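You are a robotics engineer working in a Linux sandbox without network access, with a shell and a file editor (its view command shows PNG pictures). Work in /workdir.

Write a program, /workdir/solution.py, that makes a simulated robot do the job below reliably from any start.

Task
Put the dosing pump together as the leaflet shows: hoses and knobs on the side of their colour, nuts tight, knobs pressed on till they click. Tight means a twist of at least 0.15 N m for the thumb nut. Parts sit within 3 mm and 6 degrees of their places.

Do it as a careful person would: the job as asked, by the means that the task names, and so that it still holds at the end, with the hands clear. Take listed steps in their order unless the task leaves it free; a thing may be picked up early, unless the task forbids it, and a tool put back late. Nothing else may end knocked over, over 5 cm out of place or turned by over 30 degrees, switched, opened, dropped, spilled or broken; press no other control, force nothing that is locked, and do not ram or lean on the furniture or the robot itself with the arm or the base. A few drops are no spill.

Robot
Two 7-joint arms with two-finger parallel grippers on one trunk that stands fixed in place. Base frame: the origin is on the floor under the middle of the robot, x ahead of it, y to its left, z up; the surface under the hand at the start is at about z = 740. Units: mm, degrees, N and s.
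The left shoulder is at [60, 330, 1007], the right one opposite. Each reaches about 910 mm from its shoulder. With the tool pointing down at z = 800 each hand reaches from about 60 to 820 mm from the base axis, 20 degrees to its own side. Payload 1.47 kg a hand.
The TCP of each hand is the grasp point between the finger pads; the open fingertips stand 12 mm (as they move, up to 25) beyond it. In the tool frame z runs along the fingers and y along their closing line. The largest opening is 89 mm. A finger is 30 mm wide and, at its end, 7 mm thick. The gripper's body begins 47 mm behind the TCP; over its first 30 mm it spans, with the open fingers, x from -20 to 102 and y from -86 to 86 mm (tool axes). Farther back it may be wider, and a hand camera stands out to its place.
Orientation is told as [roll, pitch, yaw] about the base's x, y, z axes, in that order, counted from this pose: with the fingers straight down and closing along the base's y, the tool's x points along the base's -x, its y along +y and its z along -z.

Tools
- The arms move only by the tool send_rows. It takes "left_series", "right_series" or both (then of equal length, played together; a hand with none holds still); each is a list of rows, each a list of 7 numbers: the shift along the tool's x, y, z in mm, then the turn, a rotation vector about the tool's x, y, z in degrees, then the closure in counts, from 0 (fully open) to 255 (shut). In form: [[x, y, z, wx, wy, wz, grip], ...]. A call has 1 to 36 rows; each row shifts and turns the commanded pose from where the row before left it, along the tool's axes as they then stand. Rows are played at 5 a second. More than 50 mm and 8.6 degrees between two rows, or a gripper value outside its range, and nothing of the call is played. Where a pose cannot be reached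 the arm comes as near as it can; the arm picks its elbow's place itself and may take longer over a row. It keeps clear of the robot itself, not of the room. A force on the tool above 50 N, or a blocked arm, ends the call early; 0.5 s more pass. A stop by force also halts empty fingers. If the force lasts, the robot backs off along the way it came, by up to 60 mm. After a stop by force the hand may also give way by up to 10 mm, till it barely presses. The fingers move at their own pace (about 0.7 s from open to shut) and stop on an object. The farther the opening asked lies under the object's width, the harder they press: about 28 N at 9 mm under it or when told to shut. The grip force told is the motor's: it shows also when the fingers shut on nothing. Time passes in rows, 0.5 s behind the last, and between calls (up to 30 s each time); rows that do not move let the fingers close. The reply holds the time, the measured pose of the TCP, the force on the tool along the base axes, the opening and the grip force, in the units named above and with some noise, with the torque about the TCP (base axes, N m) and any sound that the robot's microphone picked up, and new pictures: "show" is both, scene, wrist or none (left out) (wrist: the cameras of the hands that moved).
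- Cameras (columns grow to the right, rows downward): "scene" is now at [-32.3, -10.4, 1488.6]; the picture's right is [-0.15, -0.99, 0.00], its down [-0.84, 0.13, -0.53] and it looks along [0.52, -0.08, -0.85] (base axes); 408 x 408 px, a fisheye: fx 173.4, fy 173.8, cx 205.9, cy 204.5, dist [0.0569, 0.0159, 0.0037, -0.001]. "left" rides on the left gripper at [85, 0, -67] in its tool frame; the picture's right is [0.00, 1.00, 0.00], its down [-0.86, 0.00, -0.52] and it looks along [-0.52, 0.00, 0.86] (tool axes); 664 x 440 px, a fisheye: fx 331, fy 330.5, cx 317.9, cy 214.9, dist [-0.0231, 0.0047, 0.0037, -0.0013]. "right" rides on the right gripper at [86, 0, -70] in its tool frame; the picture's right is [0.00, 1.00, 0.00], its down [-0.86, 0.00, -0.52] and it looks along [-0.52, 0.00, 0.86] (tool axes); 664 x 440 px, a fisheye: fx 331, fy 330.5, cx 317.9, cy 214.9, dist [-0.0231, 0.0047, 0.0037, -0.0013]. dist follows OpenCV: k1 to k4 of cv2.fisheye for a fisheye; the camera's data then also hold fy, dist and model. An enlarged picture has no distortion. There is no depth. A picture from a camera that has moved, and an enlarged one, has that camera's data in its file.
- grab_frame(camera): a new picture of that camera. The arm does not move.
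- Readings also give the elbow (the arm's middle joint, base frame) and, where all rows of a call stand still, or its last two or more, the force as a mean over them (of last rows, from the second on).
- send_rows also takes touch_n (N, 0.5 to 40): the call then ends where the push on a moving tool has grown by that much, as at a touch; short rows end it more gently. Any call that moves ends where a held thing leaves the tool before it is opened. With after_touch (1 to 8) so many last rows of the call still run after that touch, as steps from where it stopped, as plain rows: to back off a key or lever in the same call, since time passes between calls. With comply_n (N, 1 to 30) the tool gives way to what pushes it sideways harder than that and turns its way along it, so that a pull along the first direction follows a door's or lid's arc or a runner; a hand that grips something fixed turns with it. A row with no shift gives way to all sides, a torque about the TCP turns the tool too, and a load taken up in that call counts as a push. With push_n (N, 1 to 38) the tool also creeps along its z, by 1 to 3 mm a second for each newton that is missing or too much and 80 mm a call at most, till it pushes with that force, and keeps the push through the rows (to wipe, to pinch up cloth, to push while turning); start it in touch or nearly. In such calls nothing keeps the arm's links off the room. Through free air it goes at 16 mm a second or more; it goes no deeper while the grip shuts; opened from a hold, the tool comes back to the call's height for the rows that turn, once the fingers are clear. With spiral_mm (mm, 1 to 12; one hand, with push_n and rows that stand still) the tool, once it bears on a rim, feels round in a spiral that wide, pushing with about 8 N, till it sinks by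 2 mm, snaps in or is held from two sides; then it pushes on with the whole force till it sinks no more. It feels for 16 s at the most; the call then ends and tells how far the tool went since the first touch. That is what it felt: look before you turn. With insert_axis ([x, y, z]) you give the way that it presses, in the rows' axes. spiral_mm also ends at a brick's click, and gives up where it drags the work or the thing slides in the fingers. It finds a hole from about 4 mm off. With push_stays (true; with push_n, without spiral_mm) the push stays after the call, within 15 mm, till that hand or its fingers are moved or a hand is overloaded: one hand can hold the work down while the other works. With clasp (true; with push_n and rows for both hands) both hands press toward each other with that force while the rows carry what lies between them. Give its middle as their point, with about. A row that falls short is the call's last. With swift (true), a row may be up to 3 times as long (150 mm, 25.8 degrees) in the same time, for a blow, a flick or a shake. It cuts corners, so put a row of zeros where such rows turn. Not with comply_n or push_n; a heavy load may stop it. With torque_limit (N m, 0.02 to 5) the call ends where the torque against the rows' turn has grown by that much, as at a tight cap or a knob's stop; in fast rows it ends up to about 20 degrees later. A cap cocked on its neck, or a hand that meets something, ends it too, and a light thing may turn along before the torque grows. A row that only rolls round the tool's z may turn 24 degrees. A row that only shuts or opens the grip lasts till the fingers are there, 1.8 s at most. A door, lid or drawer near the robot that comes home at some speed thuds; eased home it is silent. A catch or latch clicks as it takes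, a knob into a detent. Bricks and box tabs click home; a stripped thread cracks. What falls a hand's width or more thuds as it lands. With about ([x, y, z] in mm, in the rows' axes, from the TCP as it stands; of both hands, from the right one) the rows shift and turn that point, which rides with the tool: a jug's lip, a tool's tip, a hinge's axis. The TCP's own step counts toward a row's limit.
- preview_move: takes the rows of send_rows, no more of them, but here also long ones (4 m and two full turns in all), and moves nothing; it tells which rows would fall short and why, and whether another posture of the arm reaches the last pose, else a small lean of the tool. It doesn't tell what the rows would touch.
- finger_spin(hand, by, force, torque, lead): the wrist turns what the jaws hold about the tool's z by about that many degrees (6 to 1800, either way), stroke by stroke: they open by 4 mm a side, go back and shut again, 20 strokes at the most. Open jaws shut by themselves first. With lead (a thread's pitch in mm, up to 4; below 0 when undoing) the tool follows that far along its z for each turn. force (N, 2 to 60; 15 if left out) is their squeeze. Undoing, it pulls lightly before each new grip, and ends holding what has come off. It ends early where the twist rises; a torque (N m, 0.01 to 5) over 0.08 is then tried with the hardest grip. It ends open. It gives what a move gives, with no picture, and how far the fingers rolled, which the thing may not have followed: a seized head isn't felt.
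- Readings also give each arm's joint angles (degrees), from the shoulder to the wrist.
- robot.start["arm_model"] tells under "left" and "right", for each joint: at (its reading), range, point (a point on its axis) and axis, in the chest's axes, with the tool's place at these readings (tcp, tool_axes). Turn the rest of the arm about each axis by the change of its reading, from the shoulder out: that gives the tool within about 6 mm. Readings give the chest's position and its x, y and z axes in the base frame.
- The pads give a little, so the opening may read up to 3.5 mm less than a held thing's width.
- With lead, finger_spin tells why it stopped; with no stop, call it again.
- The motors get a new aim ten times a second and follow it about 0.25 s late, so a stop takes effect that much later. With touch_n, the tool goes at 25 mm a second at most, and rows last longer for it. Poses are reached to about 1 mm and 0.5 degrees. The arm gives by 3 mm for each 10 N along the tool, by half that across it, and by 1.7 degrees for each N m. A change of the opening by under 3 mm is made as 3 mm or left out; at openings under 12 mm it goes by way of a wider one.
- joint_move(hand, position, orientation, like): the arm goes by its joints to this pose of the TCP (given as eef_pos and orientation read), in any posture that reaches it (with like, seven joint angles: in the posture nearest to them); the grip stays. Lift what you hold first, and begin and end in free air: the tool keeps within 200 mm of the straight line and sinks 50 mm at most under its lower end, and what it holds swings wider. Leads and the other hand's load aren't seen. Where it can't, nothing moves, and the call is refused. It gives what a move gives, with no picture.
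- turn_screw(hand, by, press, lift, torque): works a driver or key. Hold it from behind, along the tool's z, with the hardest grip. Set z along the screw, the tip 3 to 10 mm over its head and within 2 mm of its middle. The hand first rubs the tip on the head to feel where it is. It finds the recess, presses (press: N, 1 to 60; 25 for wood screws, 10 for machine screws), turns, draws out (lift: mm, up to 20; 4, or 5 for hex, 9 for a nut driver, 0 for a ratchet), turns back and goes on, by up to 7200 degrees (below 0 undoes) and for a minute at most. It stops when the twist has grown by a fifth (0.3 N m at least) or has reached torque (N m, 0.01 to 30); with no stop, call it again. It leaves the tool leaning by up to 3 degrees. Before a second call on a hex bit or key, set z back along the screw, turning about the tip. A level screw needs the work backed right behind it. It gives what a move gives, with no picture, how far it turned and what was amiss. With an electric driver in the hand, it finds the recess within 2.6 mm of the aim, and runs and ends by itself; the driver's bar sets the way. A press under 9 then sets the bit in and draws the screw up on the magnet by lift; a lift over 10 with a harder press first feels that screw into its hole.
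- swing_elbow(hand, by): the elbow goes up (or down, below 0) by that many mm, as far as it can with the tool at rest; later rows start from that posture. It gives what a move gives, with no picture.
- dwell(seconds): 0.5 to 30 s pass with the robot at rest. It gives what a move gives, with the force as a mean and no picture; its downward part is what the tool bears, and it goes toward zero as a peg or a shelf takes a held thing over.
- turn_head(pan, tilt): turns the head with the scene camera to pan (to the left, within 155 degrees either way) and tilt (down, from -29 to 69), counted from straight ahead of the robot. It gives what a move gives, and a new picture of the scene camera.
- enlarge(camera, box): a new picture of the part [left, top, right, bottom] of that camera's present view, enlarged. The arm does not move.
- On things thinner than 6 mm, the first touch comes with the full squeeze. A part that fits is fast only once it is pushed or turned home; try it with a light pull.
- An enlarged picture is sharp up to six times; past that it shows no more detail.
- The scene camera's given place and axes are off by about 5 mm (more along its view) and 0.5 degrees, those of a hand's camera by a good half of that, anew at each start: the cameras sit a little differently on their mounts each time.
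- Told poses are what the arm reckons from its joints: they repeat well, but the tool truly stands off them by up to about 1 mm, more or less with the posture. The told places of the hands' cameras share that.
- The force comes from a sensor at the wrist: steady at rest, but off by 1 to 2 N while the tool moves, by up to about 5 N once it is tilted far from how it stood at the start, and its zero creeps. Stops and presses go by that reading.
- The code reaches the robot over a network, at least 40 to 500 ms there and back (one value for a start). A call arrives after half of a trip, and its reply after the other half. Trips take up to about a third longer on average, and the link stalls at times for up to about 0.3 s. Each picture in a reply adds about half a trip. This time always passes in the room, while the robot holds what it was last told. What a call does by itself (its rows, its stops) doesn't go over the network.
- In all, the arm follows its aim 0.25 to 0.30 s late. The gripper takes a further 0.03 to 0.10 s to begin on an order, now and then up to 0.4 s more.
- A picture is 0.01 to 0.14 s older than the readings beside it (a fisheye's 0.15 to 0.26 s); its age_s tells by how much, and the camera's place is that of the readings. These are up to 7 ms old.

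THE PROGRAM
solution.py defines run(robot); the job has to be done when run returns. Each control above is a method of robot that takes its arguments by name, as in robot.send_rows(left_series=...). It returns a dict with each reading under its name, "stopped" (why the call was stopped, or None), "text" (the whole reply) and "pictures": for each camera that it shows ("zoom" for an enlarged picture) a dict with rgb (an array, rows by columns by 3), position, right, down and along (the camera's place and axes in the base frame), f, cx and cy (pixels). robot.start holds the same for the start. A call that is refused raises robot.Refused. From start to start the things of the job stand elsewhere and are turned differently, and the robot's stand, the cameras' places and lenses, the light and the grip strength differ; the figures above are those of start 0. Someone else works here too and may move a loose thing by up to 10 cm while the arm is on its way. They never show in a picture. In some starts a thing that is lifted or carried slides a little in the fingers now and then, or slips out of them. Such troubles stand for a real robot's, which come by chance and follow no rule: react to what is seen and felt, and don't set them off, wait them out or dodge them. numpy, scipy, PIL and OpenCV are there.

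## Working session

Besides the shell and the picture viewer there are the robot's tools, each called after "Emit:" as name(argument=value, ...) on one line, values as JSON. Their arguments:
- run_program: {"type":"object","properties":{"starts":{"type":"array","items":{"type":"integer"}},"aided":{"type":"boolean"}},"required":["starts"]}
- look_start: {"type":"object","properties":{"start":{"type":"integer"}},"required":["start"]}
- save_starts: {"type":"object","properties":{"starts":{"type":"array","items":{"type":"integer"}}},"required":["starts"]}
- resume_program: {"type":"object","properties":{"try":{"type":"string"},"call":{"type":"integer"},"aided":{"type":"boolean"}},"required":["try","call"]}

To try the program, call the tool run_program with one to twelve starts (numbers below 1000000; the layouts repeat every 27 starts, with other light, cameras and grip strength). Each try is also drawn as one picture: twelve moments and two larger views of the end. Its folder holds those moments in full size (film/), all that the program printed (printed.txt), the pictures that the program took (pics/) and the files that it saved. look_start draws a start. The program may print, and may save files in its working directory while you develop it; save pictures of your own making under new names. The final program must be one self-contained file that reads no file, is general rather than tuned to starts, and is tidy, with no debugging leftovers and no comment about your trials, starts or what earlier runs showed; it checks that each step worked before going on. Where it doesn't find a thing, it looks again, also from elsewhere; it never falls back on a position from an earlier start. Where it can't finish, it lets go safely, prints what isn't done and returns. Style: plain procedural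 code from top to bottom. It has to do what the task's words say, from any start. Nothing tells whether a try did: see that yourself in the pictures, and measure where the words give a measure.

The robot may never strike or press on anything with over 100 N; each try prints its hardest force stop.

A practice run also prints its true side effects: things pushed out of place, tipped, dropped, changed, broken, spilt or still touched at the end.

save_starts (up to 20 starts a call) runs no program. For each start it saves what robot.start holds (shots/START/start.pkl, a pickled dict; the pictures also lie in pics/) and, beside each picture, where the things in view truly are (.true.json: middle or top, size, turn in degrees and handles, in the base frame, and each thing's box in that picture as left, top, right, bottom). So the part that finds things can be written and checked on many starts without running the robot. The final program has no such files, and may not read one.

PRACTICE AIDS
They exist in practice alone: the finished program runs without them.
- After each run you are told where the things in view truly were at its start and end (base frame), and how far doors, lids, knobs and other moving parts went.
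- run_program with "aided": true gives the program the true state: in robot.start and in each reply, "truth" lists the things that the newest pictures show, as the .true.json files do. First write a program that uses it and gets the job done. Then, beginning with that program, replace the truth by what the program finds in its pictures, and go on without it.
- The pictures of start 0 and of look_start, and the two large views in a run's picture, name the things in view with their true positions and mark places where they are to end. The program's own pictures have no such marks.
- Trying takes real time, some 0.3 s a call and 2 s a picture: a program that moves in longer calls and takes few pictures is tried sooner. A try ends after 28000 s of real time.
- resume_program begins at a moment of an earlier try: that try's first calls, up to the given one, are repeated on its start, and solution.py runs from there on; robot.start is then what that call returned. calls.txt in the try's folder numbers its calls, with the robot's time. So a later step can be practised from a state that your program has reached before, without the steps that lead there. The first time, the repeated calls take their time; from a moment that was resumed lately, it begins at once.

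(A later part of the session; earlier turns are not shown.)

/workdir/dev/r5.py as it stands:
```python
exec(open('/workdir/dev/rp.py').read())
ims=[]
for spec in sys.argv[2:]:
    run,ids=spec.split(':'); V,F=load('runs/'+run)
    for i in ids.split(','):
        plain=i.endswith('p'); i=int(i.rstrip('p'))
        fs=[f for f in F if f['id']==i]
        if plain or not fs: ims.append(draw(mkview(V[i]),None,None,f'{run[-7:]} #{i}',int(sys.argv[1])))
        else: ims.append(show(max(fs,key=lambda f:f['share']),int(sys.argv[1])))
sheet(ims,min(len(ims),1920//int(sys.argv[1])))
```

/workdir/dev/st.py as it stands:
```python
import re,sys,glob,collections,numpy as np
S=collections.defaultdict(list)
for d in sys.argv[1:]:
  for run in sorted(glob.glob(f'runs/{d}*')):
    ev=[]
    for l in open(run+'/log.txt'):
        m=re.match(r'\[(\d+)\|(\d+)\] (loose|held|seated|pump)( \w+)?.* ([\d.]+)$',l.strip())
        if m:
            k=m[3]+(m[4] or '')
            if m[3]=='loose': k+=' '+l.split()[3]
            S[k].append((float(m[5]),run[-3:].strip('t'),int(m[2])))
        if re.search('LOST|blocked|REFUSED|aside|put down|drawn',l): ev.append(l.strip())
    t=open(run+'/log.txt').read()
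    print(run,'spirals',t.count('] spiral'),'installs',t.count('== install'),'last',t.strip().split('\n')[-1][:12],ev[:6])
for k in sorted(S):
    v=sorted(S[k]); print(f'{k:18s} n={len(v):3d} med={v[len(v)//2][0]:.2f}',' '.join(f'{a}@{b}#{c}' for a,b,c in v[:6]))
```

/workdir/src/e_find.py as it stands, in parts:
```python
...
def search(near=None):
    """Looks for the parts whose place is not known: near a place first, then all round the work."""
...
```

Emit:
run_program(starts=[122,124,125,126,127,128,129,130,131,132,134,115], aided=false)

```text
start 122: the program ran to its end; ended at 1071 s after 461 calls; force stops 0; side effects: none; picture: runs/018_start122/film.png
truly, at the start (base frame, mm): dosing pump middle [511.0, -89.0, 792.0], turned -19.0 degrees; pump rotor middle [515.0, 120.0, 756.0], turned -90.0 degrees; pump roller middle [495.0, 185.0, 753.0], turned -90.0 degrees; pump roller middle [545.0, 185.0, 753.0], turned -90.0 degrees; yellow pump hose middle [632.0, 135.0, 755.0], turned -90.0 degrees; pump cover middle [635.0, 250.0, 765.0], turned -90.0 degrees; pump rotor middle [527.0, -296.0, 756.0], turned -100.0 degrees; pump roller middle [496.0, -357.0, 753.0], turned -100.0 degrees; pump roller middle [546.0, -365.0, 753.0], turned -100.0 degrees; blue pump hose middle [640.0, -331.0, 755.0], turned -100.0 degrees; pump cover middle [623.0, -445.0, 765.0], turned -100.0 degrees; thumb nut middle [500.0, 235.0, 750.0], turned -90.0 degrees; yellow speed knob middle [535.0, 285.0, 753.0], turned -90.0 degrees; thumb nut middle [493.0, -407.0, 750.0], turned -100.0 degrees; blue speed knob middle [518.0, -462.0, 753.0], turned -100.0 degrees; brown detergent tray middle [580.0, 195.0, 746.0], turned -90.0 degrees
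truly, at the end (base frame, mm): dosing pump middle [508.0, -89.0, 792.0], turned -20.0 degrees; pump rotor middle [462.0, -41.0, 804.0], turned -20.0 degrees; pump roller middle [476.0, -46.0, 804.0], turned -89.0 degrees; pump roller middle [562.0, -76.0, 804.0], turned -88.0 degrees; yellow pump hose middle [458.0, -53.0, 803.0], turned -20.0 degrees; pump cover middle [576.0, -77.0, 813.0], turned -19.0 degrees; pump rotor middle [575.0, -81.0, 804.0], turned 161.0 degrees; pump roller middle [588.0, -85.0, 804.0], turned -132.0 degrees; pump roller middle [450.0, -36.0, 804.0], turned 59.0 degrees; blue pump hose middle [571.0, -92.0, 803.0], turned -20.0 degrees; pump cover middle [464.0, -36.0, 813.0], turned -19.0 degrees; thumb nut middle [575.0, -81.0, 840.0], turned -141.0 degrees; yellow speed knob middle [462.0, -139.0, 801.0], turned -128.0 degrees; thumb nut middle [462.0, -41.0, 840.0], turned -75.0 degrees; blue speed knob middle [513.0, -157.0, 801.0], turned -37.0 degrees; brown rinse aid tray middle [578.0, -381.0, 746.0], turned -100.0 degrees
The pump is put together.

start 124: the program ran to its end; ended at 979 s after 460 calls; force stops 0; side effects: none; picture: runs/018_start124/film.png
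truly, at the start (base frame, mm): dosing pump middle [541.0, -14.0, 792.0], turned 161.0 degrees; pump rotor middle [525.0, 221.0, 756.0], turned -85.0 degrees; pump roller middle [500.0, 284.0, 753.0], turned -85.0 degrees; pump roller middle [550.0, 288.0, 753.0], turned -85.0 degrees; yellow pump hose middle [641.0, 245.0, 755.0], turned -85.0 degrees; pump cover middle [634.0, 360.0, 765.0], turned -85.0 degrees; pump rotor middle [533.0, -212.0, 756.0], turned -99.0 degrees; pump roller middle [503.0, -273.0, 753.0], turned -99.0 degrees; pump roller middle [552.0, -281.0, 753.0], turned -99.0 degrees; blue pump hose middle [646.0, -245.0, 755.0], turned -99.0 degrees; pump cover middle [631.0, -359.0, 765.0], turned -99.0 degrees; thumb nut middle [501.0, 334.0, 750.0], turned -85.0 degrees; yellow speed knob middle [532.0, 387.0, 753.0], turned -85.0 degrees; thumb nut middle [500.0, -323.0, 750.0], turned -99.0 degrees; blue speed knob middle [527.0, -378.0, 753.0], turned -99.0 degrees; brown detergent tray middle [584.0, 301.0, 746.0], turned -85.0 degrees
truly, at the end (base frame, mm): dosing pump middle [539.0, -17.0, 792.0], turned 161.0 degrees; pump rotor middle [473.0, -26.0, 804.0], turned -19.0 degrees; pump roller middle [487.0, -30.0, 804.0], turned -83.0 degrees; pump roller middle [573.0, -60.0, 804.0], turned -104.0 degrees; yellow pump hose middle [590.0, -53.0, 803.0], turned 161.0 degrees; pump cover middle [471.0, -30.0, 813.0], turned 161.0 degrees; pump rotor middle [586.0, -65.0, 804.0], turned 161.0 degrees; pump roller middle [460.0, -21.0, 804.0], turned 61.0 degrees; pump roller middle [600.0, -69.0, 804.0], turned -118.0 degrees; blue pump hose middle [477.0, -14.0, 803.0], turned 161.0 degrees; pump cover middle [585.0, -69.0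, 813.0], turned 163.0 degrees; thumb nut middle [473.0, -26.0, 840.0], turned -159.0 degrees; yellow speed knob middle [585.0, 33.0, 801.0], turned -104.0 degrees; thumb nut middle [586.0, -65.0, 840.0], turned -97.0 degrees; blue speed knob middle [534.0, 50.0, 801.0], turned -78.0 degrees; spray rose middle [540.0, -605.0, 754.0], turned -90.0 degrees
The pump is put together.

start 125: the program ran to its end; ended at 1080 s after 449 calls; force stops 0; side effects: none; picture: runs/018_start125/film.png
truly, at the start (base frame, mm): dosing pump middle [591.0, -80.0, 792.0], turned 16.0 degrees; pump rotor middle [565.0, 125.0, 756.0], turned -91.0 degrees; pump roller middle [546.0, 190.0, 753.0], turned -91.0 degrees; pump roller middle [596.0, 189.0, 753.0], turned -91.0 degrees; yellow pump hose middle [682.0, 137.0, 755.0], turned -91.0 degrees; pump cover middle [687.0, 252.0, 765.0], turned -91.0 degrees; pump rotor middle [559.0, -314.0, 756.0], turned -86.0 degrees; pump roller middle [543.0, -380.0, 753.0], turned -86.0 degrees; pump roller middle [593.0, -377.0, 753.0], turned -86.0 degrees; blue pump hose middle [677.0, -322.0, 755.0], turned -86.0 degrees; pump cover middle [687.0, -436.0, 765.0], turned -86.0 degrees; thumb nut middle [552.0, 240.0, 750.0], turned -91.0 degrees; yellow speed knob middle [588.0, 289.0, 753.0], turned -91.0 degrees; thumb nut middle [551.0, -429.0, 750.0], turned -86.0 degrees; blue speed knob middle [589.0, -477.0, 753.0], turned -86.0 degrees; brown detergent tray middle [631.0, 198.0, 746.0], turned -91.0 degrees
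truly, at the end (base frame, mm): dosing pump middle [586.0, -80.0, 792.0], turned 16.0 degrees; pump rotor middle [636.0, -34.0, 804.0], turned -167.0 degrees; pump roller middle [508.0, -72.0, 804.0], turned 129.0 degrees; pump roller middle [622.0, -37.0, 804.0], turned 128.0 degrees; yellow pump hose middle [524.0, -79.0, 803.0], turned 16.0 degrees; pump cover middle [519.0, -63.0, 813.0], turned 16.0 degrees; pump rotor middle [521.0, -68.0, 804.0], turned -164.0 degrees; pump roller middle [649.0, -31.0, 804.0], turned -43.0 degrees; pump roller middle [534.0, -64.0, 804.0], turned -70.0 degrees; blue pump hose middle [639.0, -46.0, 803.0], turned 16.0 degrees; pump cover middle [635.0, -29.0, 813.0], turned 16.0 degrees; thumb nut middle [520.0, -67.0, 840.0], turned -131.0 degrees; yellow speed knob middle [578.0, -147.0, 801.0], turned -135.0 degrees; thumb nut middle [636.0, -34.0, 840.0], turned -45.0 degrees; blue speed knob middle [629.0, -132.0, 801.0], turned -50.0 degrees; brown rinse aid tray middle [628.0, -385.0, 746.0], turned -86.0 degrees
The pump is put together.

start 126: the program ran to its end; ended at 1027 s after 465 calls; force stops 0; side effects: none; picture: runs/018_start126/film.png
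truly, at the start (base frame, mm): dosing pump middle [697.0, -44.0, 792.0], turned -103.0 degrees; pump rotor middle [611.0, 189.0, 756.0], turned -98.0 degrees; pump roller middle [600.0, 256.0, 753.0], turned -98.0 degrees; pump roller middle [649.0, 249.0, 753.0], turned -98.0 degrees; yellow pump hose middle [729.0, 188.0, 755.0], turned -98.0 degrees; pump cover middle [747.0, 302.0, 765.0], turned -98.0 degrees; pump rotor middle [615.0, -250.0, 756.0], turned -90.0 degrees; pump roller middle [595.0, -315.0, 753.0], turned -90.0 degrees; pump roller middle [645.0, -315.0, 753.0], turned -90.0 degrees; blue pump hose middle [732.0, -265.0, 755.0], turned -90.0 degrees; pump cover middle [735.0, -380.0, 765.0], turned -90.0 degrees; thumb nut middle [611.0, 305.0, 750.0], turned -98.0 degrees; yellow speed knob middle [653.0, 350.0, 753.0], turned -98.0 degrees; thumb nut middle [600.0, -365.0, 750.0], turned -90.0 degrees; blue speed knob middle [635.0, -415.0, 753.0], turned -90.0 degrees; brown detergent tray middle [685.0, 254.0, 746.0], turned -98.0 degrees
truly, at the end (base frame, mm): dosing pump middle [642.0, -28.0, 792.0], turned -104.0 degrees; pump rotor middle [687.0, 22.0, 804.0], turned 75.0 degrees; pump roller middle [691.0, 36.0, 804.0], turned -23.0 degrees; pump roller middle [683.0, 9.0, 804.0], turned 157.0 degrees; yellow pump hose middle [674.0, 26.0, 803.0], turned -105.0 degrees; pump cover middle [692.0, 22.0, 813.0], turned -104.0 degrees; pump rotor middle [657.0, -93.0, 804.0], turned -104.0 degrees; pump roller middle [660.0, -80.0, 804.0], turned 26.0 degrees; pump roller middle [653.0, -106.0, 804.0], turned 166.0 degrees; blue pump hose middle [645.0, -91.0, 803.0], turned -104.0 degrees; pump cover middle [662.0, -95.0, 813.0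], turned -105.0 degrees; thumb nut middle [686.0, 23.0, 840.0], turned -156.0 degrees; yellow speed knob middle [589.0, 14.0, 801.0], turned -143.0 degrees; thumb nut middle [656.0, -94.0, 840.0], turned -68.0 degrees; blue speed knob middle [576.0, -39.0, 801.0], turned -71.0 degrees; spray rose middle [640.0, -655.0, 754.0], turned -90.0 degrees
The pump is put together.

start 127: the program ran to its end; ended at 628 s after 339 calls; force stops 0; side effects: none; picture: runs/018_start127/film.png
truly, at the start (base frame, mm): dosing pump middle [591.0, -146.0, 792.0], turned 164.0 degrees; pump rotor middle [568.0, 81.0, 756.0], turned -93.0 degrees; pump roller middle [552.0, 147.0, 753.0], turned -93.0 degrees; pump roller middle [602.0, 145.0, 753.0], turned -93.0 degrees; yellow pump hose middle [686.0, 90.0, 755.0], turned -93.0 degrees; pump cover middle [695.0, 205.0, 765.0], turned -93.0 degrees; pump rotor middle [578.0, -359.0, 756.0], turned -99.0 degrees; pump roller middle [549.0, -420.0, 753.0], turned -99.0 degrees; pump roller middle [598.0, -428.0, 753.0], turned -99.0 degrees; blue pump hose middle [692.0, -392.0, 755.0], turned -99.0 degrees; pump cover middle [677.0, -506.0, 765.0], turned -99.0 degrees; thumb nut middle [559.0, 197.0, 750.0], turned -93.0 degrees; yellow speed knob middle [597.0, 245.0, 753.0], turned -93.0 degrees; thumb nut middle [546.0, -470.0, 750.0], turned -99.0 degrees; blue speed knob middle [573.0, -525.0, 753.0], turned -99.0 degrees; brown detergent tray middle [637.0, 153.0, 746.0], turned -93.0 degrees
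truly, at the end (base frame, mm): dosing pump middle [588.0, -147.0, 792.0], turned 165.0 degrees; pump rotor middle [638.0, -191.0, 804.0], turned 165.0 degrees; pump roller middle [625.0, -187.0, 804.0], turned 172.0 degrees; pump roller middle [509.0, -156.0, 804.0], turned -83.0 degrees; yellow pump hose middle [641.0, -179.0, 803.0], turned 165.0 degrees; pump cover middle [560.0, 194.0, 774.0], turned -115.0 degrees; pump rotor middle [522.0, -159.0, 804.0], turned 165.0 degrees; pump roller middle [536.0, -163.0, 804.0], turned -94.0 degrees; pump roller middle [651.0, -195.0, 804.0], turned -94.0 degrees; blue pump hose middle [525.0, -147.0, 803.0], turned 164.0 degrees; pump cover middle [636.0, -196.0, 813.0], turned 165.0 degrees; thumb nut middle [568.0, 193.0, 750.0], turned -100.0 degrees; yellow speed knob middle [587.0, 252.0, 753.0], turned -99.0 degrees; thumb nut middle [546.0, -470.0, 750.0], turned -99.0 degrees; blue speed knob middle [573.0, -525.0, 753.0], turned -99.0 degrees; brown rinse aid tray middle [631.0, -443.0, 746.0], turned -99.0 degrees
Stopped: not found: cover. Not fitted: cover, nut, nut, knob, knob

start 128: the program ran to its end; ended at 978 s after 459 calls; force stops 0; side effects: none; picture: runs/018_start128/film.png
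truly, at the start (base frame, mm): dosing pump middle [510.0, -88.0, 792.0], turned -82.0 degrees; pump rotor middle [519.0, 127.0, 756.0], turned -92.0 degrees; pump roller middle [501.0, 192.0, 753.0], turned -92.0 degrees; pump roller middle [551.0, 191.0, 753.0], turned -92.0 degrees; yellow pump hose middle [637.0, 138.0, 755.0], turned -92.0 degrees; pump cover middle [643.0, 253.0, 765.0], turned -92.0 degrees; pump rotor middle [510.0, -308.0, 756.0], turned -85.0 degrees; pump roller middle [496.0, -375.0, 753.0], turned -85.0 degrees; pump roller middle [546.0, -370.0, 753.0], turned -85.0 degrees; blue pump hose middle [628.0, -312.0, 755.0], turned -85.0 degrees; pump cover middle [642.0, -426.0, 765.0], turned -85.0 degrees; thumb nut middle [508.0, 242.0, 750.0], turned -92.0 degrees; yellow speed knob middle [544.0, 291.0, 753.0], turned -92.0 degrees; thumb nut middle [506.0, -424.0, 750.0], turned -85.0 degrees; blue speed knob middle [546.0, -471.0, 753.0], turned -85.0 degrees; brown detergent tray middle [586.0, 200.0, 746.0], turned -92.0 degrees
truly, at the end (base frame, mm): dosing pump middle [510.0, -88.0, 792.0], turned -82.0 degrees; pump rotor middle [531.0, -25.0, 804.0], turned -79.0 degrees; pump roller middle [534.0, -38.0, 804.0], turned 178.0 degrees; pump roller middle [546.0, -130.0, 804.0], turned 27.0 degrees; yellow pump hose middle [519.0, -27.0, 803.0], turned -82.0 degrees; pump cover middle [536.0, -24.0, 813.0], turned -82.0 degrees; pump rotor middle [548.0, -144.0, 804.0], turned 97.0 degrees; pump roller middle [550.0, -157.0, 804.0], turned -167.0 degrees; pump roller middle [529.0, -11.0, 804.0], turned 39.0 degrees; blue pump hose middle [535.0, -145.0, 803.0], turned -82.0 degrees; pump cover middle [552.0, -142.0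, 813.0], turned -82.0 degrees; thumb nut middle [531.0, -25.0, 840.0], turned -109.0 degrees; yellow speed knob middle [445.0, -70.0, 801.0], turned -154.0 degrees; thumb nut middle [548.0, -143.0, 840.0], turned -64.0 degrees; blue speed knob middle [452.0, -123.0, 801.0], turned -47.0 degrees; brown rinse aid tray middle [582.0, -377.0, 746.0], turned -85.0 degrees
The pump is put together.

start 129: the program ran to its end; ended at 930 s after 449 calls; force stops 0; side effects: none; picture: runs/018_start129/film.png
truly, at the start (base frame, mm): dosing pump middle [534.0, 53.0, 792.0], turned 174.0 degrees; pump rotor middle [528.0, 266.0, 756.0], turned -84.0 degrees; pump roller middle [501.0, 328.0, 753.0], turned -84.0 degrees; pump roller middle [551.0, 334.0, 753.0], turned -84.0 degrees; yellow pump hose middle [643.0, 293.0, 755.0], turned -84.0 degrees; pump cover middle [634.0, 408.0, 765.0], turned -84.0 degrees; pump rotor middle [521.0, -162.0, 756.0], turned -91.0 degrees; pump roller middle [500.0, -227.0, 753.0], turned -91.0 degrees; pump roller middle [550.0, -228.0, 753.0], turned -91.0 degrees; blue pump hose middle [638.0, -180.0, 755.0], turned -91.0 degrees; pump cover middle [638.0, -295.0, 765.0], turned -91.0 degrees; thumb nut middle [501.0, 378.0, 750.0], turned -84.0 degrees; yellow speed knob middle [531.0, 432.0, 753.0], turned -84.0 degrees; thumb nut middle [504.0, -277.0, 750.0], turned -91.0 degrees; blue speed knob middle [538.0, -328.0, 753.0], turned -91.0 degrees; brown detergent tray middle [585.0, 347.0, 746.0], turned -84.0 degrees
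truly, at the end (base frame, mm): dosing pump middle [534.0, 53.0, 792.0], turned 174.0 degrees; pump rotor middle [472.0, 30.0, 804.0], turned -6.0 degrees; pump roller middle [605.0, 15.0, 804.0], turned -90.0 degrees; pump roller middle [486.0, 28.0, 804.0], turned -90.0 degrees; yellow pump hose middle [592.0, 29.0, 803.0], turned 174.0 degrees; pump cover middle [471.0, 25.0, 813.0], turned 174.0 degrees; pump rotor middle [591.0, 17.0, 804.0], turned -6.0 degrees; pump roller middle [577.0, 19.0, 804.0], turned 63.0 degrees; pump roller middle [458.0, 31.0, 804.0], turned 63.0 degrees; blue pump hose middle [473.0, 42.0, 803.0], turned 174.0 degrees; pump cover middle [589.0, 12.0, 813.0], turned 174.0 degrees; thumb nut middle [471.0, 29.0, 840.0], turned -144.0 degrees; yellow speed knob middle [567.0, 112.0, 801.0], turned -110.0 degrees; thumb nut middle [590.0, 17.0, 840.0], turned -74.0 degrees; blue speed knob middle [513.0, 117.0, 801.0], turned -58.0 degrees; spray rose middle [540.0, -555.0, 754.0], turned -90.0 degrees
The pump is put together.

start 130: the program ran to its end; ended at 1104 s after 450 calls; force stops 0; side effects: none; picture: runs/018_start130/film.png
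truly, at the start (base frame, mm): dosing pump middle [567.0, 51.0, 792.0], turned 76.0 degrees; pump rotor middle [561.0, 281.0, 756.0], turned -94.0 degrees; pump roller middle [545.0, 347.0, 753.0], turned -94.0 degrees; pump roller middle [595.0, 344.0, 753.0], turned -94.0 degrees; yellow pump hose middle [679.0, 289.0, 755.0], turned -94.0 degrees; pump cover middle [689.0, 403.0, 765.0], turned -94.0 degrees; pump rotor middle [565.0, -150.0, 756.0], turned -90.0 degrees; pump roller middle [545.0, -215.0, 753.0], turned -90.0 degrees; pump roller middle [595.0, -215.0, 753.0], turned -90.0 degrees; blue pump hose middle [682.0, -165.0, 755.0], turned -90.0 degrees; pump cover middle [685.0, -280.0, 765.0], turned -90.0 degrees; thumb nut middle [553.0, 397.0, 750.0], turned -94.0 degrees; yellow speed knob middle [591.0, 445.0, 753.0], turned -94.0 degrees; thumb nut middle [550.0, -265.0, 750.0], turned -90.0 degrees; blue speed knob middle [585.0, -315.0, 753.0], turned -90.0 degrees; brown rinse aid tray middle [630.0, -225.0, 746.0], turned -90.0 degrees
truly, at the end (base frame, mm): dosing pump middle [566.0, 51.0, 792.0], turned 76.0 degrees; pump rotor middle [523.0, -1.0, 804.0], turned -104.0 degrees; pump roller middle [520.0, -14.0, 804.0], turned 162.0 degrees; pump roller middle [548.0, 102.0, 804.0], turned 139.0 degrees; yellow pump hose middle [535.0, -4.0, 803.0], turned 76.0 degrees; pump cover middle [517.0, 0.0, 813.0], turned 78.0 degrees; pump rotor middle [552.0, 116.0, 804.0], turned 76.0 degrees; pump roller middle [527.0, 13.0, 804.0], turned -37.0 degrees; pump roller middle [556.0, 129.0, 804.0], turned -34.0 degrees; blue pump hose middle [564.0, 113.0, 803.0], turned 76.0 degrees; pump cover middle [547.0, 117.0, 813.0], turned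 78.0 degrees; thumb nut middle [551.0, 116.0, 840.0], turned -137.0 degrees; yellow speed knob middle [620.0, 10.0, 801.0], turned -137.0 degrees; thumb nut middle [523.0, -1.0, 840.0], turned -87.0 degrees; blue speed knob middle [633.0, 62.0, 801.0], turned -73.0 degrees; spray rose middle [590.0, -555.0, 754.0], turned -90.0 degrees
The pump is put together.

start 131: the program ran to its end; ended at 914 s after 459 calls; force stops 0; side effects: none; picture: runs/018_start131/film.png
truly, at the start (base frame, mm): dosing pump middle [592.0, 7.0, 792.0], turned -56.0 degrees; pump rotor middle [577.0, 235.0, 756.0], turned -84.0 degrees; pump roller middle [550.0, 298.0, 753.0], turned -84.0 degrees; pump roller middle [600.0, 303.0, 753.0], turned -84.0 degrees; yellow pump hose middle [692.0, 262.0, 755.0], turned -84.0 degrees; pump cover middle [683.0, 376.0, 765.0], turned -84.0 degrees; pump rotor middle [565.0, -200.0, 756.0], turned -90.0 degrees; pump roller middle [545.0, -265.0, 753.0], turned -90.0 degrees; pump roller middle [595.0, -265.0, 753.0], turned -90.0 degrees; blue pump hose middle [682.0, -215.0, 755.0], turned -90.0 degrees; pump cover middle [685.0, -330.0, 765.0], turned -90.0 degrees; thumb nut middle [551.0, 348.0, 750.0], turned -84.0 degrees; yellow speed knob middle [580.0, 401.0, 753.0], turned -84.0 degrees; thumb nut middle [550.0, -315.0, 750.0], turned -90.0 degrees; blue speed knob middle [585.0, -365.0, 753.0], turned -90.0 degrees; brown detergent tray middle [634.0, 316.0, 746.0], turned -84.0 degrees
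truly, at the end (base frame, mm): dosing pump middle [591.0, 6.0, 792.0], turned -57.0 degrees; pump rotor middle [584.0, 73.0, 804.0], turned -57.0 degrees; pump roller middle [591.0, 60.0, 804.0], turned -141.0 degrees; pump roller middle [576.0, 84.0, 804.0], turned -140.0 degrees; yellow pump hose middle [572.0, 66.0, 803.0], turned -57.0 degrees; pump cover middle [588.0, 75.0, 813.0], turned -57.0 degrees; pump rotor middle [649.0, -28.0, 804.0], turned -57.0 degrees; pump roller middle [641.0, -17.0, 804.0], turned 33.0 degrees; pump roller middle [657.0, -39.0, 804.0], turned -147.0 degrees; blue pump hose middle [639.0, -35.0, 803.0], turned -57.0 degrees; pump cover middle [654.0, -25.0, 813.0], turned -56.0 degrees; thumb nut middle [583.0, 73.0, 840.0], turned -157.0 degrees; yellow speed knob middle [524.0, -5.0, 801.0], turned -121.0 degrees; thumb nut middle [649.0, -28.0, 840.0], turned -56.0 degrees; blue speed knob middle [554.0, -50.0, 801.0], turned -47.0 degrees; spray rose middle [590.0, -605.0, 754.0], turned -90.0 degrees
The pump is put together.

start 132: the program ran to its end; ended at 916 s after 451 calls; force stops 0; side effects: none; picture: runs/018_start132/film.png
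truly, at the start (base frame, mm): dosing pump middle [565.0, 2.0, 792.0], turned 27.0 degrees; pump rotor middle [578.0, 228.0, 756.0], turned -84.0 degrees; pump roller middle [551.0, 290.0, 753.0], turned -84.0 degrees; pump roller middle [601.0, 296.0, 753.0], turned -84.0 degrees; yellow pump hose middle [693.0, 256.0, 755.0], turned -84.0 degrees; pump cover middle [683.0, 370.0, 765.0], turned -84.0 degrees; pump rotor middle [565.0, -215.0, 756.0], turned -85.0 degrees; pump roller middle [551.0, -281.0, 753.0], turned -85.0 degrees; pump roller middle [601.0, -277.0, 753.0], turned -85.0 degrees; blue pump hose middle [683.0, -219.0, 755.0], turned -85.0 degrees; pump cover middle [696.0, -333.0, 765.0], turned -85.0 degrees; thumb nut middle [551.0, 341.0, 750.0], turned -84.0 degrees; yellow speed knob middle [580.0, 394.0, 753.0], turned -84.0 degrees; thumb nut middle [561.0, -331.0, 750.0], turned -85.0 degrees; blue speed knob middle [600.0, -377.0, 753.0], turned -85.0 degrees; brown detergent tray middle [634.0, 310.0, 746.0], turned -84.0 degrees
truly, at the end (base frame, mm): dosing pump middle [563.0, 1.0, 792.0], turned 28.0 degrees; pump rotor middle [602.0, 55.0, 804.0], turned 29.0 degrees; pump roller middle [484.0, -7.0, 804.0], turned 125.0 degrees; pump roller middle [614.0, 62.0, 804.0], turned -57.0 degrees; yellow pump hose middle [502.0, -12.0, 803.0], turned 28.0 degrees; pump cover middle [600.0, 59.0, 813.0], turned 28.0 degrees; pump rotor middle [496.0, -1.0, 804.0], turned -152.0 degrees; pump roller middle [509.0, 5.0, 804.0], turned -56.0 degrees; pump roller middle [590.0, 49.0, 804.0], turned -33.0 degrees; blue pump hose middle [608.0, 45.0, 803.0], turned 28.0 degrees; pump cover middle [493.0, 3.0, 813.0], turned 29.0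 degrees; thumb nut middle [602.0, 55.0, 840.0], turned -129.0 degrees; yellow speed knob middle [568.0, -67.0, 801.0], turned -114.0 degrees; thumb nut middle [496.0, -1.0, 840.0], turned -48.0 degrees; blue speed knob middle [616.0, -41.0, 801.0], turned -75.0 degrees; spray rose middle [590.0, -605.0, 754.0], turned -90.0 degrees
The pump is put together.

start 134: the program ran to its end; ended at 915 s after 447 calls; force stops 0; side effects: none; picture: runs/018_start134/film.png
truly, at the start (base frame, mm): dosing pump middle [572.0, -108.0, 792.0], turned -87.0 degrees; pump rotor middle [515.0, 120.0, 756.0], turned -90.0 degrees; pump roller middle [495.0, 185.0, 753.0], turned -90.0 degrees; pump roller middle [545.0, 185.0, 753.0], turned -90.0 degrees; yellow pump hose middle [632.0, 135.0, 755.0], turned -90.0 degrees; pump cover middle [635.0, 250.0, 765.0], turned -90.0 degrees; pump rotor middle [515.0, -300.0, 756.0], turned -90.0 degrees; pump roller middle [495.0, -365.0, 753.0], turned -90.0 degrees; pump roller middle [545.0, -365.0, 753.0], turned -90.0 degrees; blue pump hose middle [632.0, -315.0, 755.0], turned -90.0 degrees; pump cover middle [635.0, -430.0, 765.0], turned -90.0 degrees; thumb nut middle [500.0, 235.0, 750.0], turned -90.0 degrees; yellow speed knob middle [535.0, 285.0, 753.0], turned -90.0 degrees; thumb nut middle [500.0, -415.0, 750.0], turned -90.0 degrees; blue speed knob middle [535.0, -465.0, 753.0], turned -90.0 degrees; brown rinse aid tray middle [580.0, -375.0, 746.0], turned -90.0 degrees
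truly, at the end (base frame, mm): dosing pump middle [572.0, -108.0, 792.0], turned -87.0 degrees; pump rotor middle [605.0, -167.0, 804.0], turned -87.0 degrees; pump roller middle [599.0, -33.0, 804.0], turned -59.0 degrees; pump roller middle [600.0, -61.0, 804.0], turned -157.0 degrees; yellow pump hose middle [587.0, -48.0, 803.0], turned -87.0 degrees; pump cover middle [605.0, -47.0, 813.0], turned -88.0 degrees; pump rotor middle [600.0, -47.0, 804.0], turned 93.0 degrees; pump roller middle [606.0, -181.0, 804.0], turned -177.0 degrees; pump roller middle [604.0, -153.0, 804.0], turned 2.0 degrees; blue pump hose middle [592.0, -167.0, 803.0], turned -88.0 degrees; pump cover middle [609.0, -167.0, 813.0], turned -89.0 degrees; thumb nut middle [599.0, -47.0, 840.0], turned -115.0 degrees; yellow speed knob middle [509.0, -84.0, 801.0], turned -118.0 degrees; thumb nut middle [604.0, -167.0, 840.0], turned -77.0 degrees; blue speed knob middle [511.0, -138.0, 801.0], turned -78.0 degrees; brown rinse aid tray middle [580.0, -375.0, 746.0], turned -90.0 degrees
The pump is put together.

start 115: the program ran to its end; ended at 1049 s after 476 calls; force stops 0; side effects: none; picture: runs/018_start115/film.png
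truly, at the start (base frame, mm): dosing pump middle [664.0, -85.0, 792.0], turned 102.0 degrees; pump rotor middle [615.0, 120.0, 756.0], turned -90.0 degrees; pump roller middle [595.0, 185.0, 753.0], turned -90.0 degrees; pump roller middle [645.0, 185.0, 753.0], turned -90.0 degrees; yellow pump hose middle [732.0, 135.0, 755.0], turned -90.0 degrees; pump cover middle [735.0, 250.0, 765.0], turned -90.0 degrees; pump rotor middle [615.0, -315.0, 756.0], turned -85.0 degrees; pump roller middle [601.0, -382.0, 753.0], turned -85.0 degrees; pump roller middle [651.0, -377.0, 753.0], turned -85.0 degrees; blue pump hose middle [733.0, -320.0, 755.0], turned -85.0 degrees; pump cover middle [746.0, -434.0, 765.0], turned -85.0 degrees; thumb nut middle [600.0, 235.0, 750.0], turned -90.0 degrees; yellow speed knob middle [635.0, 285.0, 753.0], turned -90.0 degrees; thumb nut middle [610.0, -431.0, 750.0], turned -85.0 degrees; blue speed knob middle [649.0, -478.0, 753.0], turned -85.0 degrees; brown detergent tray middle [680.0, 195.0, 746.0], turned -90.0 degrees
truly, at the end (base frame, mm): dosing pump middle [634.0, -86.0, 792.0], turned 104.0 degrees; pump rotor middle [590.0, -36.0, 804.0], turned -76.0 degrees; pump roller middle [593.0, -49.0, 804.0], turned -146.0 degrees; pump roller middle [588.0, -22.0, 804.0], turned 35.0 degrees; yellow pump hose middle [632.0, -149.0, 803.0], turned 104.0 degrees; pump cover middle [586.0, -37.0, 813.0], turned 105.0 degrees; pump rotor middle [620.0, -152.0, 804.0], turned -72.0 degrees; pump roller middle [616.0, -138.0, 804.0], turned 27.0 degrees; pump roller middle [624.0, -165.0, 804.0], turned -152.0 degrees; blue pump hose middle [602.0, -32.0, 803.0], turned 104.0 degrees; pump cover middle [614.0, -153.0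, 813.0], turned 103.0 degrees; thumb nut middle [590.0, -36.0, 840.0], turned -142.0 degrees; yellow speed knob middle [701.0, -97.0, 801.0], turned -125.0 degrees; thumb nut middle [620.0, -152.0, 840.0], turned -76.0 degrees; blue speed knob middle [687.0, -45.0, 801.0], turned -22.0 degrees; spray rose middle [640.0, -705.0, 754.0], turned -90.0 degrees
The pump is put together.
```

```bash
cd /workdir; grep -n "== install cover" runs/018_start127/log.txt; tail -22 runs/018_start127/log.txt | cut -c1-220; sed -n 295,325p runs/018_start127/calls.txt | cut -c1-200; python dev/st.py 018
```

```text
111:[477|254] == install cover yellow right [ 672. -505.  744.] 0 [  0.   0. -40.] 34 0.79
122:[519|280] == install cover blue left [690. 205. 744.] 0 [  0.   0. -60.] 34 0.99
[465|246] lined [-0.24 -0.38 23.86]
[469|247] down [-0.2  -0.16 -0.14] [-0.1 -0.7  0.4]
[477|253] pump [-0.2   0.36 -0.26] [-0.02  0.11 -0.01] 0.88
[477|254] seated hose 0 [ 0.1 -0.1 -0.3] 0.1 0.98
[477|254] == install cover yellow right [ 672. -505.  744.] 0 [  0.   0. -40.] 34 0.79
[484|258] loose cover 5 [0.41 0.23 0.  ] 1.0 0.94
[488|261] loose cover 1.5 [0.2  0.07 0.  ] -0.0 0.96
[494|263] grip 19.6 27.8 [ 0.1 -0.8  0.4] [-0.1 -0.1 -0.1]
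[494|264] held cover [ 0.6 -0.4 -0.8] [0.4 0.5] 0.83
[503|269] held cover [ 0.2 -0.1  0.6] [-0.   0.1] 0.83
[503|270] pump [ 0.32 -0.38  0.24] [-0.05  0.11  0.03] 0.82
[508|272] lined [-0.31 -0.12 29.39]
[512|273] down [-0.72 -0.08  0.09] [ 0.1 -0.8  0.7]
[519|279] pump [-0.32  0.35 -0.06] [-0.04  0.1  -0.03] 0.8
[519|280] seated cover 0 [ 0.3 -0.4  0.1] 0.0 0.87
[519|280] == install cover blue left [690. 205. 744.] 0 [  0.   0. -60.] 34 0.99
[530|285] loose cover 5 [0.99 0.48 0.  ] -2.7 0.92
[534|288] loose cover 1.5 [-0.27  0.15  0.  ] -0.1 0.95
[540|290] grip 20.0 27.8 [-0.1 -0.2 -0.2] [ 0.5 -0.3  0.1]
[540|291] held cover [-0.1  0.9  0.1] [-0.5 -0.6] 0.94
[543|293]    > send_rows ['stopped in row 4 (left hand): the held thing left the tool; the commanded pose is now the measured one']
[543|293] LOST cover [691. 205. 935.]
295 547.2 s send_rows
296 547.8 s enlarge
297 550.2 s joint_move
298 551.3 s send_rows
299 551.7 s enlarge
300 554.8 s joint_move
301 556.0 s send_rows
302 556.4 s enlarge
303 560.2 s joint_move
304 563.0 s joint_move
305 565.1 s send_rows
306 565.4 s enlarge
307 568.7 s joint_move
308 569.8 s send_rows
309 570.2 s enlarge
310 573.9 s joint_move
311 575.9 s send_rows
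312 576.4 s enlarge
313 579.5 s joint_move
314 580.7 s send_rows
315 581.0 s enlarge
316 583.6 s joint_move
317 587.0 s joint_move
318 588.9 s send_rows
319 589.3 s enlarge
320 591.7 s joint_move
321 592.8 s send_rows
322 593.1 s enlarge
323 596.0 s joint_move
324 597.2 s send_rows
325 597.6 s enlarge
runs/018_start115 spirals 2 installs 15 last [1043|473] p ['[106|59] drawn [-30.   0.   0.] [635. -86. 792.] 105', '[158|92] LOST rotor [615. 122. 744.]']
runs/018_start122 spirals 3 installs 15 last [1066|458] p ['[356|207] LOST hose [ 613. -326.  744.]']
runs/018_start124 spirals 2 installs 15 last [974|457] pr ['[175|103] LOST roller [498. 284. 744.]']
runs/018_start125 spirals 2 installs 14 last [1074|446] p []
runs/018_start126 spirals 1 installs 14 last [1023|462] p ['[111|59] drawn [-56.  21.   0.] [643. -28. 792.] -104']
runs/018_start127 spirals 2 installs 10 last [543|293] LO ['[543|293] LOST cover [691. 205. 935.]']
runs/018_start128 spirals 2 installs 15 last [972|456] pr ['[244|153] LOST roller [502. 191. 744.]']
runs/018_start129 spirals 1 installs 14 last [925|446] pr []
runs/018_start130 spirals 2 installs 14 last [1097|447] p []
runs/018_start131 spirals 1 installs 15 last [909|456] pr ['[81|49] LOST rotor [ 564. -200.  744.]']
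runs/018_start132 spirals 3 installs 14 last [912|448] pr []
runs/018_start134 spirals 0 installs 14 last [910|444] pr []
held cover         n= 47 med=0.84 0.6@126#284 0.72@115#294 0.73@130#269 0.8@134#267 0.81@128#273 0.81@128#278
held hose          n= 48 med=0.86 0.72@131#226 0.74@130#215 0.75@124#226 0.76@124#253 0.76@130#243 0.77@132#216
held knob          n= 44 med=0.83 0.59@124#442 0.59@132#401 0.61@125#432 0.65@115#422 0.69@115#453 0.71@124#437
held nut           n= 44 med=0.84 0.75@130#317 0.77@122#367 0.77@124#327 0.78@126#377 0.79@122#326 0.79@129#316
held roller        n= 96 med=0.91 0.3@122#189 0.46@127#190 0.53@124#147 0.53@131#147 0.54@122#110 0.57@124#200
held rotor         n= 48 med=0.85 0.64@122#57 0.74@125#57 0.75@124#85 0.75@129#58 0.76@129#84 0.77@127#83
loose cover 1.5    n= 24 med=0.95 0.89@129#287 0.92@122#270 0.92@128#297 0.92@134#286 0.93@124#298 0.93@126#276
loose cover 5      n= 24 med=0.93 0.86@134#283 0.91@122#267 0.91@125#284 0.92@122#294 0.92@127#285 0.92@130#285
loose hose 1.5     n= 25 med=0.96 0.0@122#207 0.92@126#250 0.92@131#245 0.93@134#206 0.94@130#207 0.95@115#233
loose hose 5       n= 25 med=0.99 0.98@115#230 0.98@122#214 0.98@122#241 0.98@125#231 0.98@126#247 0.98@127#232
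loose knob 1.5     n= 22 med=0.84 0.77@130#425 0.78@115#419 0.78@122#403 0.78@126#440 0.78@129#393 0.78@131#434
loose knob 5       n= 22 med=0.82 0.75@130#422 0.76@124#431 0.77@128#400 0.79@115#447 0.79@129#421 0.79@131#431
loose nut 1.5      n= 22 med=0.86 0.79@134#352 0.8@125#313 0.81@124#324 0.81@134#312 0.82@132#314 0.83@122#364
loose nut 5        n= 22 med=0.77 0.68@134#349 0.69@122#320 0.7@115#336 0.71@124#321 0.73@125#310 0.73@130#311
loose roller 1.5   n= 50 med=0.99 0.0@124#103 0.03@128#153 0.91@131#139 0.92@127#182 0.93@122#128 0.94@115#128
loose roller 5     n= 50 med=0.99 0.92@131#136 0.92@132#126 0.94@122#99 0.94@122#125 0.94@127#179 0.94@130#99
loose rotor 1.5    n= 26 med=0.93 0.01@115#92 0.08@131#49 0.87@130#49 0.88@115#102 0.88@122#76 0.88@129#76
loose rotor 5      n= 26 med=0.94 0.88@132#74 0.89@130#46 0.89@130#73 0.91@131#84 0.92@131#46 0.93@124#46
pump               n=352 med=0.82 0.65@124#373 0.68@129#362 0.68@134#431 0.69@134#400 0.69@134#409 0.7@134#343
seated cover       n= 23 med=0.83 0.75@124#317 0.8@126#295 0.8@128#316 0.8@129#279 0.8@130#307 0.81@115#305
seated hose        n= 24 med=0.98 0.81@122#263 0.85@127#228 0.91@130#227 0.93@125#253 0.93@134#225 0.94@126#242
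seated knob        n= 22 med=0.83 0.76@115#438 0.77@130#444 0.78@125#443 0.79@122#423 0.79@134#441 0.8@129#443
seated nut         n= 44 med=0.73 0.62@125#345 0.63@134#344 0.64@131#396 0.65@122#396 0.66@130#387 0.67@122#343
seated roller      n= 48 med=0.99 0.61@124#158 0.61@127#174 0.66@131#158 0.67@122#147 0.69@127#201 0.71@132#201
seated rotor       n= 24 med=0.76 0.55@131#106 0.63@130#68 0.64@126#111 0.64@132#69 0.65@125#94 0.65@132#96
```

```bash
cd /workdir; sed -n 288,295p runs/018_start127/calls.txt; python dev/r5.py 630 018_start127:291p,296p,299p,302p,306p,309p
```

```text
288 534.7 s enlarge
289 538.0 s send_rows
290 539.5 s send_rows
291 539.9 s enlarge
292 541.6 s send_rows
293 543.4 s send_rows
294 545.5 s joint_move
295 547.2 s send_rows
```

View /workdir/v.png

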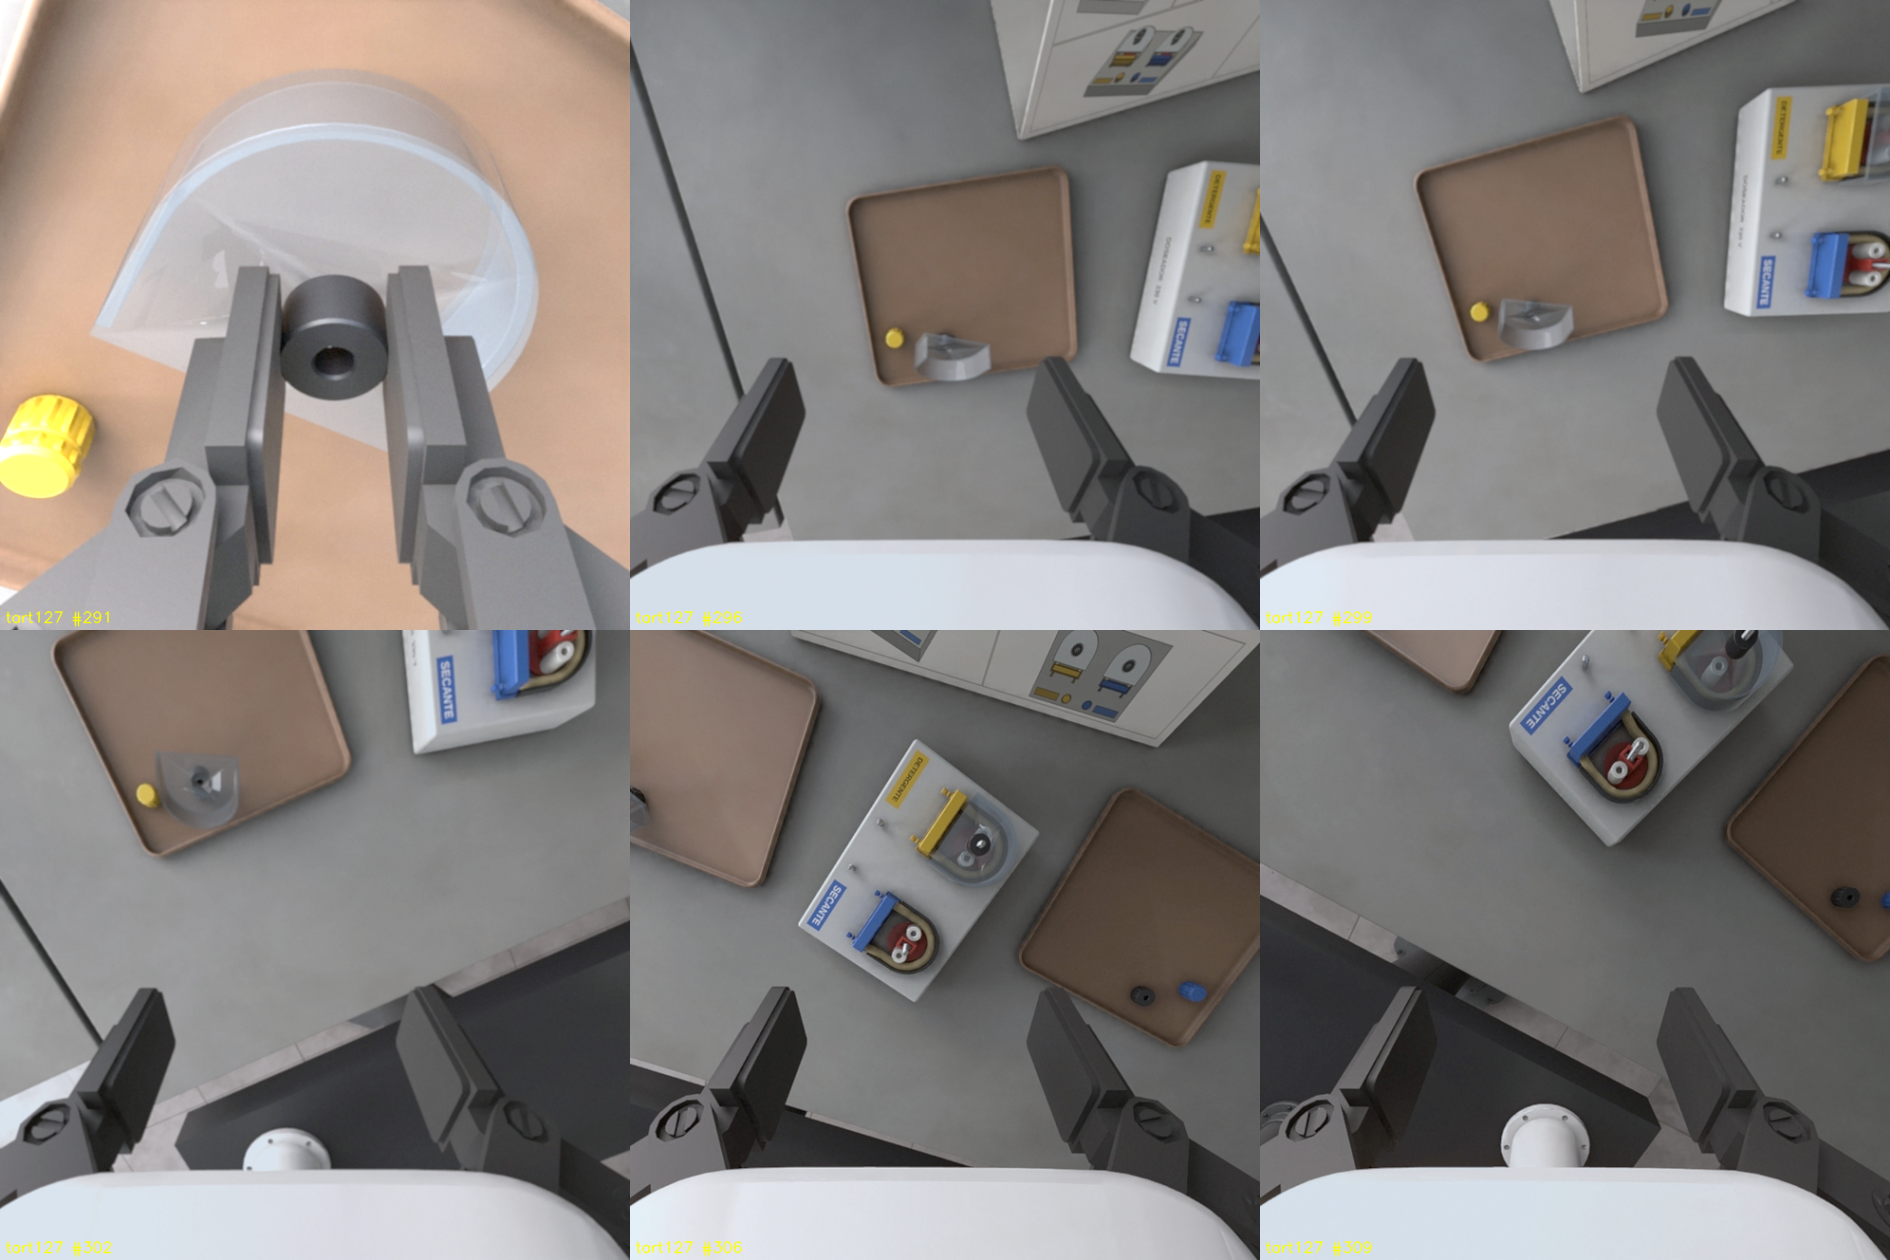

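```bash
cd /workdir; cat > dev/sl.py <<'E'
import re,glob,sys
for d in sys.argv[1:]:
  for run in sorted(glob.glob(f'runs/{d}*')):
    out=[];n=0;kind=''
    for l in open(run+'/log.txt'):
        if '== install' in l: n+=1; kind=l.split()[3]
        m=re.search(r'held (\w+) \[(.*?)\] \[(.*?)\] ([\d.]+)',l)
        if m:
            v=[float(x) for x in m[2].split()]; r=[float(x) for x in m[3].split()]
            if abs(v[2])>1.3 or abs(v[0])>1.3 or abs(r[0])>2 or abs(r[1])>2.5: out.append(f'{n}:{m[1]}{v}{r}@{m[4]}')
        m=re.search(r'\] spiral \[(.*?)\]',l)
        if m and kind!='knob': out.append(f'{n}:{kind} spiral {m[1].split()}')
        if 'left the tool' in l: out.append(f'{n}:{kind} OUT')
    print(run[-3:],*out)
E
python dev/sl.py 017 018
```

```text
t81 11:cover spiral ['0.1', '1.02', '-0.28']
t85
t86
t87 1:rotor[-0.0, -0.0, -5.3][0.2, 0.0]@0.84 1:rotor spiral ['1.09', '-3.01', '4.2'] 1:rotor[-0.1, -0.1, -4.0][-0.0, 0.0]@0.85
t90
t91 12:nut spiral ['0.44', '-0.64', '5.67']
t92 1:rotor[0.1, 0.0, -6.0][0.0, -0.0]@0.76 10:cover spiral ['1.37', '-1.66', '0.09'] 12:nut spiral ['-0.09', '0.01', '5.68'] 13:nut spiral ['-0.61', '0.01', '5.62']
t94 8:hose spiral ['0.25', '0.88', '-0.6']
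115 9:hose[-0.2, 0.1, -3.9][0.4, -0.0]@0.84 13:nut spiral ['-0.04', '0.25', '6.21']
122 1:rotor[0.6, 0.0, -11.8][0.0, -0.0]@0.64 5:roller[0.1, -0.0, 1.6][-0.1, 0.0]@0.58 10:cover[-0.2, -0.0, -1.3][2.7, -2.3]@0.82 12:nut spiral ['-0.2', '-0.79', '5.78']
124 1:rotor spiral ['0.19', '3.49', '-0.1'] 11:cover[-0.4, 0.0, -1.4][1.1, -4.3]@0.85
125 1:rotor[0.0, 0.0, -8.1][0.1, -0.0]@0.74 6:roller spiral ['-3.22', '3.48', '0.45'] 8:hose[-0.2, 0.1, -3.9][0.0, 0.0]@0.78
126 2:rotor[0.1, -0.0, -4.3][0.0, -0.0]@0.82
127 2:rotor spiral ['1.48', '1.16', '3.29'] 2:rotor spiral ['2.65', '2.6', '2.38'] 10:cover OUT
128 8:hose spiral ['0.1', '0.28', '0.07'] 12:nut spiral ['-0.06', '-0.55', '5.91']
129 12:nut spiral ['0.84', '-0.71', '5.87']
130 7:hose[0.2, -0.0, -3.9][-0.0, 0.0]@0.74 7:hose spiral ['0.17', '-0.71', '-0.3'] 8:hose[-0.0, 0.1, -4.3][-0.6, 0.0]@0.76 10:cover[0.7, -0.3, -0.0][1.8, -3.0]@0.94 12:nut spiral ['0.03', '0.11', '5.57']
131 2:rotor spiral ['1.99', '-2.71', '0.05']
132 1:rotor spiral ['-3.5', '-1.96', '-0.1'] 2:rotor[0.1, 0.1, -4.7][-0.0, -0.0]@0.85
134
```

```bash
cd /workdir; ls runs/018_start127/film runs/018_start127/pics | head -40; cat runs/018_start127/printed.txt; grep -n "grip" runs/018_start127/log.txt
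```

```text
runs/018_start127/film:
00_0s.png
01_21s.png
02_55s.png
03_78s.png
04_108s.png
05_135s.png
06_202s.png
07_260s.png
08_323s.png
09_403s.png
10_556s.png
11_628s.png

runs/018_start127/pics:
000_left.json
000_left.png
000_right.json
000_right.png
000_scene.json
000_scene.png
004_scene.json
004_scene.png
005_zoom.json
005_zoom.png
009_zoom.json
009_zoom.png
013_zoom.json
013_zoom.png
017_zoom.json
017_zoom.png
021_zoom.json
021_zoom.png
025_zoom.json
025_zoom.png
030_zoom.json
030_zoom.png
035_zoom.json
035_zoom.png
040_zoom.json
Stopped: not found: cover. Not fitted: cover, nut, nut, knob, knob
22:[108|51] grip 18.0 27.9 [-0.1  0.   0.5] [ 0.1  0.1 -0.4]
33:[152|77] grip 18.0 27.8 [0.1 0.2 0.6] [ 0.5 -0.2 -0.2]
48:[227|105] grip 14.7 27.8 [-0.1 -0.1  0.2] [-0.   0.3 -0.3]
59:[269|131] grip 14.7 27.9 [0.  0.3 0.3] [-0.   0.1 -0.3]
70:[311|157] grip 14.7 28.2 [-0.2  0.   0.2] [ 0.5  0.2 -0.4]
81:[357|184] grip 14.1 27.8 [ 0.1 -0.1  0. ] [-1.   0.5 -0.1]
92:[404|211] grip 12.1 27.6 [-0.1 -0.2  0. ] [-0.3  0.3 -0.1]
103:[449|237] grip 12.1 28.3 [-0.2 -0.4  0.1] [ 0.4  0.4 -0.2]
114:[494|263] grip 19.6 27.8 [ 0.1 -0.8  0.4] [-0.1 -0.1 -0.1]
125:[540|290] grip 20.0 27.8 [-0.1 -0.2 -0.2] [ 0.5 -0.3  0.1]
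```

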